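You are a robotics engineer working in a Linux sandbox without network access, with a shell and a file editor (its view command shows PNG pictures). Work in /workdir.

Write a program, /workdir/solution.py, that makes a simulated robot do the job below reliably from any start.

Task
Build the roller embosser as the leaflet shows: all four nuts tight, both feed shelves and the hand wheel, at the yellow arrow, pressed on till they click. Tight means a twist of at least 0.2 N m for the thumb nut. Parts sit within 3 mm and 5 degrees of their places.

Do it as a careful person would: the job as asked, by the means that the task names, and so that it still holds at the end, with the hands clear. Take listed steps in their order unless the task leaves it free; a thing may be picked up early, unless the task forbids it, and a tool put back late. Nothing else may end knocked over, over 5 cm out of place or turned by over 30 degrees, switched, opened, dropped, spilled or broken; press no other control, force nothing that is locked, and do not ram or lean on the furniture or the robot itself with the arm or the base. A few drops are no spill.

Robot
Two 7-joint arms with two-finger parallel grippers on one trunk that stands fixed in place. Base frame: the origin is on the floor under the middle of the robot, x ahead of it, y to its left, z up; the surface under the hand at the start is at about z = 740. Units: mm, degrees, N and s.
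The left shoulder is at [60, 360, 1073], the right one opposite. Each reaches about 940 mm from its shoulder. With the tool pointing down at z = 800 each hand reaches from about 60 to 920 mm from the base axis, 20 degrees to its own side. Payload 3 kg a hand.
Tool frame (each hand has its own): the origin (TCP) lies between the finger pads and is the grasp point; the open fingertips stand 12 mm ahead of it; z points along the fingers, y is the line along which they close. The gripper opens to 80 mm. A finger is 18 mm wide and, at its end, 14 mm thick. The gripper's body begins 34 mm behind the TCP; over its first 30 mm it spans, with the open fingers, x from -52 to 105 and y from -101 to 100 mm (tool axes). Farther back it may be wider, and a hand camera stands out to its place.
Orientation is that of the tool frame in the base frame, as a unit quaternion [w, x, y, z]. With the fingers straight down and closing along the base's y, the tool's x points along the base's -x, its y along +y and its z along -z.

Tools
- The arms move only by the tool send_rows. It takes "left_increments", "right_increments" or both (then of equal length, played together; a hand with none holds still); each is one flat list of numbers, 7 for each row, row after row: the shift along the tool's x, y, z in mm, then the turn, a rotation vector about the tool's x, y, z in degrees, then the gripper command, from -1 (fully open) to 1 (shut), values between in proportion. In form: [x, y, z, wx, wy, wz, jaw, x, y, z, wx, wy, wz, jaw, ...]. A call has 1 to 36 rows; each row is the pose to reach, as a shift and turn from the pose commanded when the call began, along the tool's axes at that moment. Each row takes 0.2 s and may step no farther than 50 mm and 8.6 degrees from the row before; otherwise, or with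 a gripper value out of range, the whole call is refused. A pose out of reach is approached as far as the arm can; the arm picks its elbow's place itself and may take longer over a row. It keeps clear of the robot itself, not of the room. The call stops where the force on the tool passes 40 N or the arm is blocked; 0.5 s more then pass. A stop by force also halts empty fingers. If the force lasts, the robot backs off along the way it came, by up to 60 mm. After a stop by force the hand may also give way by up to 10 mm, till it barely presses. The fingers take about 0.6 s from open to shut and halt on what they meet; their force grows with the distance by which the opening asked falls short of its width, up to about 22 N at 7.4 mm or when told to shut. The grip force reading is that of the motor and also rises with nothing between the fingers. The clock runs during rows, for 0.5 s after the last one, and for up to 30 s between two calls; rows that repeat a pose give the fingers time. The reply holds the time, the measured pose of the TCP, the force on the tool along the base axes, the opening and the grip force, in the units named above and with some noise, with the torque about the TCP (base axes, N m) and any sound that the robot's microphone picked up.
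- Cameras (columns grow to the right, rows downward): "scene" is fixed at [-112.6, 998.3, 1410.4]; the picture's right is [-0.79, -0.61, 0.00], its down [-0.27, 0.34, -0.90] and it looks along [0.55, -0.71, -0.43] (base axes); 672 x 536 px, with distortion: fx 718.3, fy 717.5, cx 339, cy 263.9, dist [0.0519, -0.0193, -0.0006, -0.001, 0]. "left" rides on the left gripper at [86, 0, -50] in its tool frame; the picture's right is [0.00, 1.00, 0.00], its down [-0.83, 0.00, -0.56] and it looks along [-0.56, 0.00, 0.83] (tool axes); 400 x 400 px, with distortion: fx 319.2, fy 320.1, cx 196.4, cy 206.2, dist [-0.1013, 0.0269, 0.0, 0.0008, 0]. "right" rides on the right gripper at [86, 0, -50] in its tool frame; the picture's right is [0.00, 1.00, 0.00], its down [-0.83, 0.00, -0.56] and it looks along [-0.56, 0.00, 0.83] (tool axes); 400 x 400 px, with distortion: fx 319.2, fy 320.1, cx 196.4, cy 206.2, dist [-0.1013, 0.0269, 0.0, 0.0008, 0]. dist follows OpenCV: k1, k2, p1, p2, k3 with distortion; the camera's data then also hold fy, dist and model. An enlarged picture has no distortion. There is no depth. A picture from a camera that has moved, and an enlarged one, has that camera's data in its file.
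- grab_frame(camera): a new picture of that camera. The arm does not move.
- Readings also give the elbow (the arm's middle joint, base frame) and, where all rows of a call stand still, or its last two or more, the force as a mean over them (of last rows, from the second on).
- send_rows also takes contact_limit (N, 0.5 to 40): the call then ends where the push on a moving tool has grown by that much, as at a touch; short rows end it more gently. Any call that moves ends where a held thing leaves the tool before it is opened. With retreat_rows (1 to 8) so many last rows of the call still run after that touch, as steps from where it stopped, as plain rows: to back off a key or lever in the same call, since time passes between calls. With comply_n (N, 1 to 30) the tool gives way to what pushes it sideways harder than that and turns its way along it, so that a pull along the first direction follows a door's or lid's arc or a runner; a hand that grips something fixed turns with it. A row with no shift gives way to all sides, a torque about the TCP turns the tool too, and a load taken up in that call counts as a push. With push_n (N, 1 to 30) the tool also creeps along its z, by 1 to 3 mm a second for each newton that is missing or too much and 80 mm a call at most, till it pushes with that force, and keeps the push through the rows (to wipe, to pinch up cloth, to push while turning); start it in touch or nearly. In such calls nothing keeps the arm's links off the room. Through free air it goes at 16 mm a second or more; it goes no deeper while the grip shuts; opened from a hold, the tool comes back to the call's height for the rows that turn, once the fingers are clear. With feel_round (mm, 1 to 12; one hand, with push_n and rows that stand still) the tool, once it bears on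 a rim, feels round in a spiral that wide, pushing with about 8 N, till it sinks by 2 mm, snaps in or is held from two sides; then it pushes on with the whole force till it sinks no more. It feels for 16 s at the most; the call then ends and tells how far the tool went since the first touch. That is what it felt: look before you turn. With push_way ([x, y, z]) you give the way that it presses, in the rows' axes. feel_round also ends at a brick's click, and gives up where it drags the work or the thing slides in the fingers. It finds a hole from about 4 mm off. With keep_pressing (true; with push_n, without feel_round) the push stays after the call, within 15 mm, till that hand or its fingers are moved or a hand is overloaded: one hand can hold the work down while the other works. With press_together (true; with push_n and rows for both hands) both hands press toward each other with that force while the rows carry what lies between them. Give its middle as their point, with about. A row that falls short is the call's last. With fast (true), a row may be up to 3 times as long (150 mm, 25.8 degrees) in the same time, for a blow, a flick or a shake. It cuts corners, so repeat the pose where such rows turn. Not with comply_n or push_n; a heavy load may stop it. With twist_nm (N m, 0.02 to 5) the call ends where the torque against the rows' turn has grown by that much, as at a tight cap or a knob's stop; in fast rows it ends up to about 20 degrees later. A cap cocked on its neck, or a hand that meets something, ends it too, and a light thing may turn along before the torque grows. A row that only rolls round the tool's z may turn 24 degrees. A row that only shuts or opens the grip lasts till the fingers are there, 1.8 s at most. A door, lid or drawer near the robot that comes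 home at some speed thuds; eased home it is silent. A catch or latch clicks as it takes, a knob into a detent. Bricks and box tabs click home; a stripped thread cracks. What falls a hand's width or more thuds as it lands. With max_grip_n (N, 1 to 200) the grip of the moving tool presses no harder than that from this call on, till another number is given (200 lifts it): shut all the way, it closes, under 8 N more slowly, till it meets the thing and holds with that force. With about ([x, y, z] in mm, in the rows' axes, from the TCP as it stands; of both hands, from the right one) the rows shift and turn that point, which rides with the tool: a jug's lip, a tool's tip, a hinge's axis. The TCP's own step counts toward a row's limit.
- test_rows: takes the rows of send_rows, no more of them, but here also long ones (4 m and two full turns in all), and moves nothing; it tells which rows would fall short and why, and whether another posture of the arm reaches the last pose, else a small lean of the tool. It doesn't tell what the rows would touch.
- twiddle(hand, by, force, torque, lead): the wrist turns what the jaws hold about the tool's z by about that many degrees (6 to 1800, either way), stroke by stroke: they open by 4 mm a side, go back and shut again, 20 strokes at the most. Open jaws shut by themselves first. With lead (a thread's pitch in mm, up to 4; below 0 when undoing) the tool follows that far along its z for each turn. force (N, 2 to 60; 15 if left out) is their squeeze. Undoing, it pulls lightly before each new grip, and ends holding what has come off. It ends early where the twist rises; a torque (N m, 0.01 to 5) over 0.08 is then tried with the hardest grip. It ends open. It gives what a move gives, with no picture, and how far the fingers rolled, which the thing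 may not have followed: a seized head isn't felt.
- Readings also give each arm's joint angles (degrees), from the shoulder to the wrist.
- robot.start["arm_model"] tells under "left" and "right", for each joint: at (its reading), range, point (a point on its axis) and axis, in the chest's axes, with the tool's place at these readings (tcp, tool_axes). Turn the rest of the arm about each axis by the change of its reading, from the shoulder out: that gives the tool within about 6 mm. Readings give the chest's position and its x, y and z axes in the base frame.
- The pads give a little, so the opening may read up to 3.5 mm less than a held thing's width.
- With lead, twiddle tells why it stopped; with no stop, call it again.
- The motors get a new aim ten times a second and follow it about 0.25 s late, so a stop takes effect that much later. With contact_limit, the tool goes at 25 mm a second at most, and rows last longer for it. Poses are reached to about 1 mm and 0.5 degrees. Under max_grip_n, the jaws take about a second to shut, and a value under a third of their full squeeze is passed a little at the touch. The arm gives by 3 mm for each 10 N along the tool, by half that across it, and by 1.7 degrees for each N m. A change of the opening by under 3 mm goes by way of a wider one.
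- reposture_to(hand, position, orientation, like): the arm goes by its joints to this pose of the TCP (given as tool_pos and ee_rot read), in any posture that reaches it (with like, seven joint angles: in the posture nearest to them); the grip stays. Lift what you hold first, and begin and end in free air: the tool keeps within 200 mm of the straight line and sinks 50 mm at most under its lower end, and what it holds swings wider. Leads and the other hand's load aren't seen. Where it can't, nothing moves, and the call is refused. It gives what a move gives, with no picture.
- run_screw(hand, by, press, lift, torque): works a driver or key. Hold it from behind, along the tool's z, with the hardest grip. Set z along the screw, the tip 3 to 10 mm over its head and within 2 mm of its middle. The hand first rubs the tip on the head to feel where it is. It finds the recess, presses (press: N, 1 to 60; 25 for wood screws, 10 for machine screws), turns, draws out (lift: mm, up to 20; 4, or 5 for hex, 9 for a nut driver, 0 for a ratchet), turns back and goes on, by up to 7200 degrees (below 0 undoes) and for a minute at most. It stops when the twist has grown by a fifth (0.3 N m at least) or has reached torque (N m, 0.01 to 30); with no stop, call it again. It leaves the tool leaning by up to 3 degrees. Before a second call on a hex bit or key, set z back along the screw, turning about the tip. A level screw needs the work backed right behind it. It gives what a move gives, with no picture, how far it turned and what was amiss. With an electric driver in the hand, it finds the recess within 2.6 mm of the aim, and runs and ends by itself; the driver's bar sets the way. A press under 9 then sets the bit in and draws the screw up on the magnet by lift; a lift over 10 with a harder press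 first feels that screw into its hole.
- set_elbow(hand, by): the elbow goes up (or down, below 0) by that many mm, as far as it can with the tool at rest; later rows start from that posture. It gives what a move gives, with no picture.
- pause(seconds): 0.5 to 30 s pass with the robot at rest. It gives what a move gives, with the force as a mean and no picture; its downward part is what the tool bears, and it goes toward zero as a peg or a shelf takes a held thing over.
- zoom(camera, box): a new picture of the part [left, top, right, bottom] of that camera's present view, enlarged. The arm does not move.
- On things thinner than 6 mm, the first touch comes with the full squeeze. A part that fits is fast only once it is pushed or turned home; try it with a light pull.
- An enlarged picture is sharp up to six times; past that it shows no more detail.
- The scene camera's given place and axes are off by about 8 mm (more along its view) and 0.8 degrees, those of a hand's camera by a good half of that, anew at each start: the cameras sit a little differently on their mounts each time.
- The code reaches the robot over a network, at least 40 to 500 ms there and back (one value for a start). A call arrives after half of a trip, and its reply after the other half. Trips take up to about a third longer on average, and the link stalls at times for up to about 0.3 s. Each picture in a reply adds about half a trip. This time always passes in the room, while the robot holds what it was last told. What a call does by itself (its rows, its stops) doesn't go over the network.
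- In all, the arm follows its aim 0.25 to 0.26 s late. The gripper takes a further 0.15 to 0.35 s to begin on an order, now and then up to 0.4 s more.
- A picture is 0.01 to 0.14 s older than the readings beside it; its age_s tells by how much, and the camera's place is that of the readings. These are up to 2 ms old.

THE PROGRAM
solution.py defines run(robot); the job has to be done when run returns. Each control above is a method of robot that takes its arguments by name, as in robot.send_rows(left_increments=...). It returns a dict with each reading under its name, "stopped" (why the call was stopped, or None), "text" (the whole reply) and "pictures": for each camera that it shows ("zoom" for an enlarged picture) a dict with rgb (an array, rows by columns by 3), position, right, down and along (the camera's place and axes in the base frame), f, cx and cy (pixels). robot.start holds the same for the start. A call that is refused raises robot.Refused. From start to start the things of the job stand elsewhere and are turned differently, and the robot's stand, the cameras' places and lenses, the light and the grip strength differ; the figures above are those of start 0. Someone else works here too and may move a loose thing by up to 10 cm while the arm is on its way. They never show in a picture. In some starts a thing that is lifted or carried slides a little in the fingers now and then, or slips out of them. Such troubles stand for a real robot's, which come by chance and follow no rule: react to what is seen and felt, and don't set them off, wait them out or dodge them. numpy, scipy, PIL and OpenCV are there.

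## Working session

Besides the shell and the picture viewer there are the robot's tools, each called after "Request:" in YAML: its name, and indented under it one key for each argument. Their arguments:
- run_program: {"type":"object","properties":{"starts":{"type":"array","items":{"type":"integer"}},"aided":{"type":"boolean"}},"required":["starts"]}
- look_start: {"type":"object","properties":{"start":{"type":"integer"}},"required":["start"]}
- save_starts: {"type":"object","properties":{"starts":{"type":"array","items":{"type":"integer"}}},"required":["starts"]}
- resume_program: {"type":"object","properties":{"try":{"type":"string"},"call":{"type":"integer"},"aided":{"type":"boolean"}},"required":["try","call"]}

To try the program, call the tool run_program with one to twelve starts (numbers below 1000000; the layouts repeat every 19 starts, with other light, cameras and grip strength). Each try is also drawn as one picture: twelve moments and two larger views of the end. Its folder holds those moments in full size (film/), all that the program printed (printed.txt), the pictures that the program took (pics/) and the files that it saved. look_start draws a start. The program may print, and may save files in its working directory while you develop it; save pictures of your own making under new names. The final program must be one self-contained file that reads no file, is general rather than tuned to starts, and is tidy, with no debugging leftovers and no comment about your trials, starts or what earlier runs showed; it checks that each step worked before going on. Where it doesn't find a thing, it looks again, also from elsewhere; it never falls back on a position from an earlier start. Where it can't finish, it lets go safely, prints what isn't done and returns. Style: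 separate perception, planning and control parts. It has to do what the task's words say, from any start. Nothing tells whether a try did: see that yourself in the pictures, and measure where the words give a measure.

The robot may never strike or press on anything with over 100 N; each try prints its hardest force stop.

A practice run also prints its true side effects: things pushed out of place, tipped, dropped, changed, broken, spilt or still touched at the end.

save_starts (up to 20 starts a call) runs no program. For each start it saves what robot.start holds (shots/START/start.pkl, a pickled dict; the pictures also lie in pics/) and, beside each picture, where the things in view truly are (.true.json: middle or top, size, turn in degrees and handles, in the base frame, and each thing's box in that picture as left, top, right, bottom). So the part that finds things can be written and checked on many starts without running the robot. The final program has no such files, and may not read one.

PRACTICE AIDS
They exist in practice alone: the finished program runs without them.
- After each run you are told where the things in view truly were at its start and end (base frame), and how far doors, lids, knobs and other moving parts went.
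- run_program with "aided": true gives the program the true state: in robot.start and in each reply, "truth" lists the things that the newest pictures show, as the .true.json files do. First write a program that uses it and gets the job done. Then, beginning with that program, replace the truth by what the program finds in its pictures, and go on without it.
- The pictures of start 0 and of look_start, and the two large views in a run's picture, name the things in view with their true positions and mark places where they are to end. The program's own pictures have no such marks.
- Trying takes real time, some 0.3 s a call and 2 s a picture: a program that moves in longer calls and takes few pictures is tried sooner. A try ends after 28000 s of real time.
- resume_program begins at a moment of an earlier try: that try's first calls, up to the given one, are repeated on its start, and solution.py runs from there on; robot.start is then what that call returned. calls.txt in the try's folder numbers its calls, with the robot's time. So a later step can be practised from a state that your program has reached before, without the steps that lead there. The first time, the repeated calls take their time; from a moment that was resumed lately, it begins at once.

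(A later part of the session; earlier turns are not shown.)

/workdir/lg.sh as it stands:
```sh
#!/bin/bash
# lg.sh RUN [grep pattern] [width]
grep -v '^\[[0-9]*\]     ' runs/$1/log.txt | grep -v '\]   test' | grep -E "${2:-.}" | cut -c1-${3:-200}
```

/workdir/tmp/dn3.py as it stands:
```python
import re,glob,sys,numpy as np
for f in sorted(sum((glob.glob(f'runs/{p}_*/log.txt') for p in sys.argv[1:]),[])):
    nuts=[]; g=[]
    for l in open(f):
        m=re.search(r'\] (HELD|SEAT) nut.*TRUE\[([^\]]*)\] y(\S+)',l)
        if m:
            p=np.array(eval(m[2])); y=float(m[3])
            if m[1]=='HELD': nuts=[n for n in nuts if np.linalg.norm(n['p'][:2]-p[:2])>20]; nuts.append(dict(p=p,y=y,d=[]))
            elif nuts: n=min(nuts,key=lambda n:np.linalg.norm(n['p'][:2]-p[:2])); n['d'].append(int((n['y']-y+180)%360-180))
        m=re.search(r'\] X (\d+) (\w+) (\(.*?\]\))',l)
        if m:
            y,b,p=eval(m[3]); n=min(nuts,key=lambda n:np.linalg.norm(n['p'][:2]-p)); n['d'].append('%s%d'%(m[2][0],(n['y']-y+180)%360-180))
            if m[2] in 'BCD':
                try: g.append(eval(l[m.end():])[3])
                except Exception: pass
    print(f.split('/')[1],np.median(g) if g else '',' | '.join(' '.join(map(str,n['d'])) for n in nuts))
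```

Request:
run_program:
  starts: [58,61,63,67,68,73,74,75,69]
  aided: true

```text
start 58: the program ran to its end; ended at 2817 s after 1272 calls; force stops 0; side effects: none; picture: runs/031_start58/film.png
truly, at the start (base frame, mm): embosser base middle [536.0, 10.0, 800.0], turned -89.0 degrees; black foot block middle [683.0, 375.0, 766.0], turned -173.0 degrees; white bearing block middle [602.0, 443.0, 755.0], turned -127.0 degrees; red pressure block middle [379.0, 444.0, 746.0], turned -144.0 degrees; black foot block middle [681.0, -51.0, 758.0], turned 177.0 degrees; white bearing block middle [755.0, 250.0, 755.0], turned 120.0 degrees; red pressure block middle [517.0, 375.0, 754.0], turned -141.0 degrees; grey rubber roller middle [409.0, -263.0, 767.0], turned -180.0 degrees; pink star roller middle [474.0, -274.0, 767.0], turned -180.0 degrees; bridge plate middle [705.0, -337.0, 760.0], turned -92.0 degrees; cream feed shelf middle [364.0, 346.0, 773.0], turned 83.0 degrees; cream feed shelf middle [394.0, -51.0, 773.0], turned -120.0 degrees; thumb nut middle [668.0, 292.0, 756.0], turned 120.0 degrees; thumb nut middle [615.0, 190.0, 756.0], turned 80.0 degrees; thumb nut middle [539.0, 295.0, 756.0], turned -89.0 degrees; thumb nut middle [498.0, 147.0, 756.0], turned -76.0 degrees
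truly, at the end (base frame, mm): embosser base middle [531.0, 13.0, 800.0], turned -92.0 degrees; black foot block middle [534.0, 94.0, 776.0], turned -92.0 degrees; white bearing block middle [533.0, 94.0, 809.0], turned -92.0 degrees; red pressure block middle [527.0, -67.0, 830.0], turned -92.0 degrees; black foot block middle [528.0, -67.0, 776.0], turned 88.0 degrees; white bearing block middle [528.0, -67.0, 809.0], turned 88.0 degrees; red pressure block middle [534.0, 94.0, 830.0], turned -92.0 degrees; grey rubber roller middle [531.0, 12.0, 788.0], turned 178.0 degrees; pink star roller middle [530.0, 4.0, 819.0], turned 178.0 degrees; bridge plate middle [531.0, 13.0, 850.0], turned -92.0 degrees; cream feed shelf middle [488.0, 15.0, 783.0], turned 88.0 degrees; cream feed shelf middle [574.0, 12.0, 783.0], turned 88.0 degrees; thumb nut middle [554.0, -68.0, 852.0], turned 47.0 degrees; thumb nut middle [502.0, -66.0, 852.0], turned 18.0 degrees; thumb nut middle [508.0, 94.0, 852.0], turned -166.0 degrees; thumb nut middle [560.0, 92.0, 852.0], turned -133.0 degrees
448 white bearing block: setting it down elsewhere for a better grip
956 bridge plate: it has been moved
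2129 thumb nut: it isn't tight yet
2428 thumb nut: it isn't tight yet
2630 thumb nut: it isn't tight yet
2817 The embosser is built. | 2817s sim, 4249s real, 156 pics

start 61: the program ran to its end; ended at 2441 s after 1108 calls; force stops 0; side effects: none; picture: runs/031_start61/film.png
truly, at the start (base frame, mm): embosser base middle [490.0, -100.0, 800.0], turned -90.0 degrees; black foot block middle [722.0, 293.0, 758.0], turned -78.0 degrees; white bearing block middle [553.0, 344.0, 755.0], turned 2.0 degrees; red pressure block middle [602.0, 238.0, 754.0], turned 97.0 degrees; black foot block middle [637.0, -20.0, 758.0], turned -150.0 degrees; white bearing block middle [392.0, 54.0, 763.0], turned -23.0 degrees; red pressure block middle [460.0, 211.0, 754.0], turned -170.0 degrees; grey rubber roller middle [360.0, -364.0, 767.0], turned 177.0 degrees; pink star roller middle [425.0, -379.0, 767.0], turned 177.0 degrees; bridge plate middle [593.0, -377.0, 762.0], turned -93.0 degrees; cream feed shelf middle [384.0, 375.0, 773.0], turned -18.0 degrees; cream feed shelf middle [362.0, 156.0, 781.0], turned -85.0 degrees; thumb nut middle [689.0, 211.0, 748.0], turned -64.0 degrees; thumb nut middle [620.0, 134.0, 756.0], turned -25.0 degrees; thumb nut middle [579.0, 78.0, 756.0], turned -24.0 degrees; thumb nut middle [442.0, 75.0, 756.0], turned 90.0 degrees
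truly, at the end (base frame, mm): embosser base middle [489.0, -99.0, 800.0], turned -90.0 degrees; white bearing block middle [490.0, -180.0, 809.0], turned -90.0 degrees; red pressure block middle [490.0, -179.0, 830.0], turned -89.0 degrees; black foot block middle [488.0, -19.0, 776.0], turned 90.0 degrees; white bearing block middle [489.0, -18.0, 809.0], turned 90.0 degrees; red pressure block middle [489.0, -19.0, 830.0], turned 90.0 degrees; grey rubber roller middle [488.0, -99.0, 788.0], turned -180.0 degrees; pink star roller middle [489.0, -109.0, 819.0], turned -180.0 degrees; bridge plate middle [489.0, -98.0, 850.0], turned -90.0 degrees; cream feed shelf middle [532.0, -99.0, 783.0], turned -90.0 degrees; cream feed shelf middle [446.0, -99.0, 783.0], turned 90.0 degrees; thumb nut middle [514.0, -19.0, 852.0], turned -128.0 degrees; thumb nut middle [515.0, -179.0, 852.0], turned -77.0 degrees; thumb nut middle [462.0, -19.0, 852.0], turned -59.0 degrees; thumb nut middle [463.0, -179.0, 852.0], turned 46.0 degrees; black hand wheel middle [490.0, -206.0, 819.0], turned -180.0 degrees
475 white bearing block: it slipped out of the fingers
748 feed shelf: it doesn't go on
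2441 The embosser is built. | 2441s sim, 3935s real, 135 pics

start 63: the program ran to its end; ended at 2309 s after 1078 calls; force stops 0; side effects: none; picture: runs/031_start63/film.png
truly, at the start (base frame, mm): embosser base middle [503.0, -58.0, 800.0], turned 15.0 degrees; black foot block middle [825.0, 251.0, 758.0], turned -167.0 degrees; white bearing block middle [690.0, 250.0, 763.0], turned -90.0 degrees; red pressure block middle [641.0, 96.0, 754.0], turned -5.0 degrees; black foot block middle [707.0, 386.0, 758.0], turned -127.0 degrees; white bearing block middle [605.0, 314.0, 763.0], turned -108.0 degrees; red pressure block middle [574.0, 444.0, 746.0], turned 28.0 degrees; grey rubber roller middle [461.0, -310.0, 767.0], turned -180.0 degrees; pink star roller middle [526.0, -321.0, 767.0], turned -180.0 degrees; bridge plate middle [756.0, -371.0, 761.0], turned -54.0 degrees; cream feed shelf middle [455.0, 277.0, 777.0], turned -177.0 degrees; cream feed shelf middle [433.0, 128.0, 777.0], turned -57.0 degrees; thumb nut middle [726.0, 130.0, 756.0], turned -171.0 degrees; thumb nut middle [695.0, 67.0, 752.0], turned 3.0 degrees; thumb nut middle [598.0, 125.0, 756.0], turned 90.0 degrees; thumb nut middle [542.0, 125.0, 756.0], turned 90.0 degrees
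truly, at the end (base frame, mm): embosser base middle [500.0, -58.0, 800.0], turned 15.0 degrees; black foot block middle [422.0, -78.0, 776.0], turned -165.0 degrees; white bearing block middle [422.0, -78.0, 809.0], turned -165.0 degrees; red pressure block middle [578.0, -38.0, 830.0], turned 15.0 degrees; black foot block middle [578.0, -37.0, 776.0], turned -166.0 degrees; white bearing block middle [578.0, -38.0, 809.0], turned -165.0 degrees; red pressure block middle [422.0, -78.0, 830.0], turned 15.0 degrees; grey rubber roller middle [501.0, -58.0, 788.0], turned 104.0 degrees; pink star roller middle [510.0, -56.0, 819.0], turned -75.0 degrees; bridge plate middle [501.0, -57.0, 850.0], turned -165.0 degrees; cream feed shelf middle [511.0, -99.0, 783.0], turned -165.0 degrees; cream feed shelf middle [489.0, -16.0, 783.0], turned 15.0 degrees; thumb nut middle [571.0, -12.0, 852.0], turned 127.0 degrees; thumb nut middle [416.0, -53.0, 852.0], turned -118.0 degrees; thumb nut middle [429.0, -103.0, 852.0], turned 13.0 degrees; thumb nut middle [584.0, -63.0, 852.0], turned 17.0 degrees
1594 thumb nut: setting it down elsewhere for a better grip
1647 thumb nut: setting it down elsewhere for a better grip
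2309 The embosser is built. | 2309s sim, 3920s real, 130 pics

start 67: the program ran to its end; ended at 2746 s after 1328 calls; force stops 0; side effects: none; picture: runs/031_start67/film.png
truly, at the start (base frame, mm): embosser base middle [493.0, -110.0, 800.0], turned 158.0 degrees; black foot block middle [670.0, -114.0, 758.0], turned -9.0 degrees; white bearing block middle [725.0, 171.0, 759.0], turned 84.0 degrees; red pressure block middle [510.0, 367.0, 746.0], turned -122.0 degrees; black foot block middle [710.0, 311.0, 758.0], turned 93.0 degrees; white bearing block middle [594.0, 251.0, 763.0], turned -114.0 degrees; red pressure block middle [414.0, 183.0, 754.0], turned -105.0 degrees; grey rubber roller middle [407.0, -369.0, 767.0], turned 175.0 degrees; pink star roller middle [471.0, -386.0, 767.0], turned 175.0 degrees; bridge plate middle [648.0, -430.0, 762.0], turned -109.0 degrees; cream feed shelf middle [394.0, 283.0, 777.0], turned -118.0 degrees; cream feed shelf middle [400.0, 83.0, 777.0], turned -149.0 degrees; thumb nut middle [650.0, 140.0, 756.0], turned 120.0 degrees; thumb nut middle [631.0, 27.0, 751.0], turned -177.0 degrees; thumb nut middle [548.0, 75.0, 756.0], turned 90.0 degrees; thumb nut middle [503.0, 50.0, 756.0], turned 43.0 degrees
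truly, at the end (base frame, mm): embosser base middle [491.0, -110.0, 800.0], turned 158.0 degrees; black foot block middle [566.0, -140.0, 776.0], turned -22.0 degrees; white bearing block middle [566.0, -141.0, 809.0], turned -22.0 degrees; red pressure block middle [417.0, -80.0, 830.0], turned 158.0 degrees; black foot block middle [417.0, -80.0, 776.0], turned -22.0 degrees; white bearing block middle [417.0, -81.0, 809.0], turned 158.0 degrees; red pressure block middle [566.0, -140.0, 830.0], turned 158.0 degrees; grey rubber roller middle [492.0, -110.0, 788.0], turned -112.0 degrees; pink star roller middle [482.0, -107.0, 819.0], turned 68.0 degrees; bridge plate middle [492.0, -111.0, 850.0], turned -22.0 degrees; cream feed shelf middle [475.0, -150.0, 783.0], turned 158.0 degrees; cream feed shelf middle [508.0, -71.0, 783.0], turned 158.0 degrees; thumb nut middle [575.0, -116.0, 852.0], turned 80.0 degrees; thumb nut middle [408.0, -105.0, 852.0], turned 162.0 degrees; thumb nut middle [427.0, -56.0, 852.0], turned 71.0 degrees; thumb nut middle [556.0, -164.0, 852.0], turned -16.0 degrees
240 black foot block: setting it down elsewhere for a better grip
289 black foot block: it slipped out of the fingers
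332 black foot block: setting it down elsewhere for a better grip
823 feed shelf: it slipped out of the fingers
1965 thumb nut: it slipped out of the fingers
2097 thumb nut: setting it down elsewhere for a better grip
2746 The embosser is built. | 2746s sim, 4251s real, 165 pics

start 68: the program ran to its end; ended at 3072 s after 1344 calls; force stops 2, the hardest at 40 N; side effects: none; picture: runs/031_start68/film.png
truly, at the start (base frame, mm): embosser base middle [472.0, -105.0, 800.0], turned -90.0 degrees; black foot block middle [446.0, 349.0, 758.0], turned -115.0 degrees; white bearing block middle [608.0, -73.0, 755.0], turned -22.0 degrees; red pressure block middle [740.0, 140.0, 746.0], turned -166.0 degrees; black foot block middle [588.0, 354.0, 758.0], turned -78.0 degrees; white bearing block middle [589.0, 114.0, 763.0], turned -11.0 degrees; red pressure block middle [452.0, 130.0, 754.0], turned -8.0 degrees; grey rubber roller middle [363.0, -354.0, 767.0], turned 172.0 degrees; pink star roller middle [426.0, -375.0, 767.0], turned 172.0 degrees; bridge plate middle [594.0, -387.0, 762.0], turned -98.0 degrees; cream feed shelf middle [357.0, 213.0, 777.0], turned -169.0 degrees; cream feed shelf middle [336.0, -67.0, 773.0], turned -73.0 degrees; thumb nut middle [634.0, 10.0, 748.0], turned -86.0 degrees; thumb nut middle [528.0, 14.0, 752.0], turned -9.0 degrees; thumb nut middle [501.0, 191.0, 756.0], turned 125.0 degrees; thumb nut middle [378.0, 141.0, 756.0], turned -102.0 degrees
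truly, at the end (base frame, mm): embosser base middle [467.0, -104.0, 800.0], turned -91.0 degrees; white bearing block middle [466.0, -185.0, 809.0], turned 89.0 degrees; red pressure block middle [469.0, -24.0, 830.0], turned -91.0 degrees; black foot block middle [465.0, -184.0, 776.0], turned 89.0 degrees; white bearing block middle [469.0, -24.0, 809.0], turned -91.0 degrees; red pressure block middle [466.0, -185.0, 830.0], turned -91.0 degrees; grey rubber roller middle [467.0, -104.0, 788.0], turned 178.0 degrees; pink star roller middle [468.0, -114.0, 819.0], turned 179.0 degrees; bridge plate middle [468.0, -105.0, 850.0], turned -91.0 degrees; cream feed shelf middle [510.0, -105.0, 783.0], turned 89.0 degrees; cream feed shelf middle [424.0, -103.0, 783.0], turned -91.0 degrees; thumb nut middle [491.0, -185.0, 852.0], turned -82.0 degrees; thumb nut middle [439.0, -184.0, 852.0], turned 171.0 degrees; thumb nut middle [495.0, -25.0, 852.0], turned 83.0 degrees; thumb nut middle [443.0, -24.0, 852.0], turned -143.0 degrees; black hand wheel middle [465.0, -211.0, 819.0], turned 179.0 degrees
514 white bearing block: it slipped out of the fingers
579 white bearing block: setting it down elsewhere for a better grip
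1119 red pressure block: it slipped out of the fingers
2220 thumb nut: setting it down elsewhere for a better grip
2279 thumb nut: setting it down elsewhere for a better grip
3072 The embosser is built. | 3072s sim, 4553s real, 154 pics

start 73: the program ran to its end; ended at 2285 s after 1074 calls; force stops 0; side effects: none; picture: runs/031_start73/film.png
truly, at the start (base frame, mm): embosser base middle [559.0, -53.0, 800.0], turned 103.0 degrees; black foot block middle [605.0, 423.0, 758.0], turned -75.0 degrees; white bearing block middle [709.0, 176.0, 763.0], turned -5.0 degrees; red pressure block middle [803.0, 257.0, 746.0], turned 122.0 degrees; black foot block middle [890.0, 351.0, 758.0], turned 14.0 degrees; white bearing block middle [570.0, 265.0, 763.0], turned -60.0 degrees; red pressure block middle [686.0, 333.0, 754.0], turned 74.0 degrees; grey rubber roller middle [469.0, -342.0, 767.0], turned -175.0 degrees; pink star roller middle [535.0, -347.0, 767.0], turned -175.0 degrees; bridge plate middle [682.0, -412.0, 762.0], turned 174.0 degrees; cream feed shelf middle [442.0, 345.0, 777.0], turned 90.0 degrees; cream feed shelf middle [434.0, 150.0, 781.0], turned 112.0 degrees; thumb nut middle [743.0, -63.0, 748.0], turned 97.0 degrees; thumb nut middle [666.0, 151.0, 756.0], turned -87.0 degrees; thumb nut middle [598.0, 125.0, 756.0], turned 90.0 degrees; thumb nut middle [517.0, 121.0, 756.0], turned 116.0 degrees
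truly, at the end (base frame, mm): embosser base middle [558.0, -48.0, 800.0], turned 101.0 degrees; black foot block middle [543.0, 30.0, 776.0], turned 101.0 degrees; white bearing block middle [574.0, -127.0, 809.0], turned -79.0 degrees; white bearing block middle [543.0, 30.0, 809.0], turned 101.0 degrees; red pressure block middle [543.0, 30.0, 830.0], turned -79.0 degrees; pink star roller middle [557.0, -39.0, 819.0], turned 11.0 degrees; bridge plate middle [559.0, -49.0, 850.0], turned -79.0 degrees; cream feed shelf middle [601.0, -40.0, 783.0], turned 101.0 degrees; cream feed shelf middle [516.0, -57.0, 783.0], turned 101.0 degrees; thumb nut middle [599.0, -122.0, 852.0], turned 136.0 degrees; thumb nut middle [568.0, 35.0, 852.0], turned -134.0 degrees; thumb nut middle [517.0, 25.0, 852.0], turned 45.0 degrees; thumb nut middle [548.0, -132.0, 852.0], turned 92.0 degrees; black hand wheel middle [538.0, 56.0, 819.0], turned 11.0 degrees
177 black foot block: setting it down elsewhere for a better grip
726 red pressure block: setting it down elsewhere for a better grip
2285 The embosser is built. | 2285s sim, 3817s real, 130 pics

start 74: the program ran to its end; ended at 3206 s after 1529 calls; force stops 0; side effects: none; picture: runs/031_start74/film.png
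truly, at the start (base frame, mm): embosser base middle [560.0, -42.0, 800.0], turned 98.0 degrees; black foot block middle [523.0, 419.0, 758.0], turned 95.0 degrees; white bearing block middle [390.0, 264.0, 763.0], turned -81.0 degrees; red pressure block middle [667.0, 256.0, 754.0], turned 0.0 degrees; black foot block middle [387.0, 36.0, 758.0], turned -48.0 degrees; white bearing block middle [775.0, 259.0, 755.0], turned -51.0 degrees; red pressure block middle [554.0, 279.0, 754.0], turned -71.0 degrees; grey rubber roller middle [411.0, -311.0, 767.0], turned 180.0 degrees; pink star roller middle [476.0, -322.0, 767.0], turned 180.0 degrees; bridge plate middle [707.0, -354.0, 761.0], turned 175.0 degrees; cream feed shelf middle [398.0, 369.0, 777.0], turned -78.0 degrees; cream feed shelf middle [436.0, 191.0, 781.0], turned 8.0 degrees; thumb nut middle [718.0, -62.0, 748.0], turned 64.0 degrees; thumb nut middle [593.0, 144.0, 756.0], turned -172.0 degrees; thumb nut middle [564.0, 212.0, 756.0], turned 74.0 degrees; thumb nut middle [526.0, 115.0, 756.0], turned 158.0 degrees
truly, at the end (base frame, mm): embosser base middle [561.0, -41.0, 800.0], turned 97.0 degrees; black foot block middle [551.0, 39.0, 776.0], turned 97.0 degrees; white bearing block middle [572.0, -121.0, 809.0], turned -83.0 degrees; red pressure block middle [550.0, 39.0, 830.0], turned 97.0 degrees; black foot block middle [572.0, -120.0, 776.0], turned -83.0 degrees; white bearing block middle [551.0, 39.0, 809.0], turned 97.0 degrees; red pressure block middle [571.0, -121.0, 830.0], turned 97.0 degrees; grey rubber roller middle [562.0, -40.0, 788.0], turned -173.0 degrees; pink star roller middle [560.0, -31.0, 819.0], turned 8.0 degrees; bridge plate middle [561.0,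 -41.0, 850.0], turned -82.0 degrees; cream feed shelf middle [518.0, -46.0, 783.0], turned 97.0 degrees; cream feed shelf middle [604.0, -35.0, 783.0], turned -83.0 degrees; thumb nut middle [545.0, -123.0, 852.0], turned 71.0 degrees; thumb nut middle [597.0, -117.0, 852.0], turned 130.0 degrees; thumb nut middle [525.0, 35.0, 852.0], turned 19.0 degrees; thumb nut middle [576.0, 42.0, 852.0], turned 140.0 degrees
950 white bearing block: no grip for fitting it was found
968 white bearing block: setting it down elsewhere for a better grip
1018 white bearing block: setting it down elsewhere for a better grip
1069 white bearing block: setting it down elsewhere for a better grip
1121 white bearing block: setting it down elsewhere for a better grip
1160 white bearing block: no grip for fitting it was found
2865 thumb nut: it isn't tight yet
3206 The embosser is built. | 3206s sim, 4893s real, 170 pics

start 75: the program ran to its end; ended at 2617 s after 1180 calls; force stops 0; side effects: none; picture: runs/031_start75/film.png
truly, at the start (base frame, mm): embosser base middle [553.0, -14.0, 800.0], turned -18.0 degrees; black foot block middle [586.0, 471.0, 758.0], turned 146.0 degrees; white bearing block middle [437.0, 296.0, 763.0], turned -15.0 degrees; red pressure block middle [614.0, 284.0, 754.0], turned -81.0 degrees; black foot block middle [372.0, 405.0, 763.0], turned -153.0 degrees; white bearing block middle [294.0, 315.0, 755.0], turned -5.0 degrees; red pressure block middle [460.0, 397.0, 752.0], turned -1.0 degrees; grey rubber roller middle [361.0, -261.0, 767.0], turned -180.0 degrees; pink star roller middle [426.0, -272.0, 767.0], turned 180.0 degrees; bridge plate middle [593.0, -260.0, 762.0], turned -90.0 degrees; cream feed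 shelf middle [375.0, 47.0, 773.0], turned 79.0 degrees; cream feed shelf middle [360.0, 216.0, 781.0], turned 103.0 degrees; thumb nut middle [561.0, 175.0, 756.0], turned -69.0 degrees; thumb nut middle [520.0, 274.0, 756.0], turned 171.0 degrees; thumb nut middle [498.0, 175.0, 756.0], turned 90.0 degrees; thumb nut middle [452.0, 147.0, 756.0], turned 35.0 degrees
truly, at the end (base frame, mm): embosser base middle [553.0, -14.0, 800.0], turned -18.0 degrees; black foot block middle [629.0, -38.0, 776.0], turned -18.0 degrees; white bearing block middle [476.0, 11.0, 809.0], turned -18.0 degrees; red pressure block middle [476.0, 11.0, 830.0], turned 162.0 degrees; black foot block middle [476.0, 10.0, 776.0], turned 162.0 degrees; white bearing block middle [630.0, -38.0, 809.0], turned -18.0 degrees; red pressure block middle [629.0, -39.0, 830.0], turned 162.0 degrees; grey rubber roller middle [553.0, -14.0, 788.0], turned -108.0 degrees; pink star roller middle [562.0, -17.0, 819.0], turned -108.0 degrees; bridge plate middle [553.0, -15.0, 850.0], turned -18.0 degrees; cream feed shelf middle [566.0, 27.0, 783.0], turned -18.0 degrees; cream feed shelf middle [540.0, -55.0, 783.0], turned -18.0 degrees; thumb nut middle [637.0, -13.0, 852.0], turned -119.0 degrees; thumb nut middle [484.0, 35.0, 852.0], turned 104.0 degrees; thumb nut middle [621.0, -63.0, 852.0], turned 37.0 degrees; thumb nut middle [469.0, -15.0, 852.0], turned -32.0 degrees
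874 red pressure block: it slipped out of the fingers
1936 thumb nut: it slipped out of the fingers
2617 The embosser is built. | 2617s sim, 3859s real, 138 pics

start 69: the program ran to its end; ended at 2276 s after 1059 calls; force stops 0; side effects: none; picture: runs/031_start69/film.png
truly, at the start (base frame, mm): embosser base middle [581.0, -41.0, 800.0], turned -88.0 degrees; black foot block middle [657.0, 299.0, 766.0], turned -15.0 degrees; white bearing block middle [404.0, 201.0, 755.0], turned -164.0 degrees; red pressure block middle [514.0, 153.0, 754.0], turned -164.0 degrees; black foot block middle [724.0, 423.0, 758.0], turned 46.0 degrees; white bearing block middle [482.0, 390.0, 755.0], turned 62.0 degrees; red pressure block middle [430.0, 46.0, 746.0], turned -86.0 degrees; grey rubber roller middle [465.0, -308.0, 767.0], turned 172.0 degrees; pink star roller middle [527.0, -327.0, 767.0], turned 172.0 degrees; bridge plate middle [695.0, -339.0, 762.0], turned -98.0 degrees; cream feed shelf middle [837.0, 220.0, 773.0], turned -16.0 degrees; cream feed shelf middle [432.0, -82.0, 773.0], turned -57.0 degrees; thumb nut middle [754.0, 92.0, 752.0], turned 90.0 degrees; thumb nut middle [665.0, 135.0, 756.0], turned 139.0 degrees; thumb nut middle [595.0, 160.0, 756.0], turned -149.0 degrees; thumb nut middle [572.0, 225.0, 756.0], turned 54.0 degrees
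truly, at the end (base frame, mm): embosser base middle [577.0, -41.0, 800.0], turned -90.0 degrees; black foot block middle [576.0, -122.0, 776.0], turned 90.0 degrees; white bearing block middle [576.0, -122.0, 809.0], turned 90.0 degrees; red pressure block middle [577.0, 39.0, 830.0], turned -90.0 degrees; black foot block middle [576.0, 40.0, 776.0], turned 90.0 degrees; white bearing block middle [576.0, 40.0, 809.0], turned 90.0 degrees; red pressure block middle [576.0, -121.0, 830.0], turned -90.0 degrees; grey rubber roller middle [576.0, -43.0, 788.0], turned 180.0 degrees; pink star roller middle [576.0, -51.0, 819.0], turned 180.0 degrees; bridge plate middle [576.0, -41.0, 850.0], turned -90.0 degrees; cream feed shelf middle [534.0, -41.0, 783.0], turned 90.0 degrees; cream feed shelf middle [620.0, -41.0, 783.0], turned -90.0 degrees; thumb nut middle [602.0, -121.0, 852.0], turned -106.0 degrees; thumb nut middle [603.0, 39.0, 852.0], turned 87.0 degrees; thumb nut middle [551.0, 39.0, 852.0], turned 154.0 degrees; thumb nut middle [550.0, -121.0, 852.0], turned -8.0 degrees
1577 thumb nut: setting it down elsewhere for a better grip
1626 thumb nut: setting it down elsewhere for a better grip
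2276 The embosser is built. | 2276s sim, 3836s real, 134 pics
```

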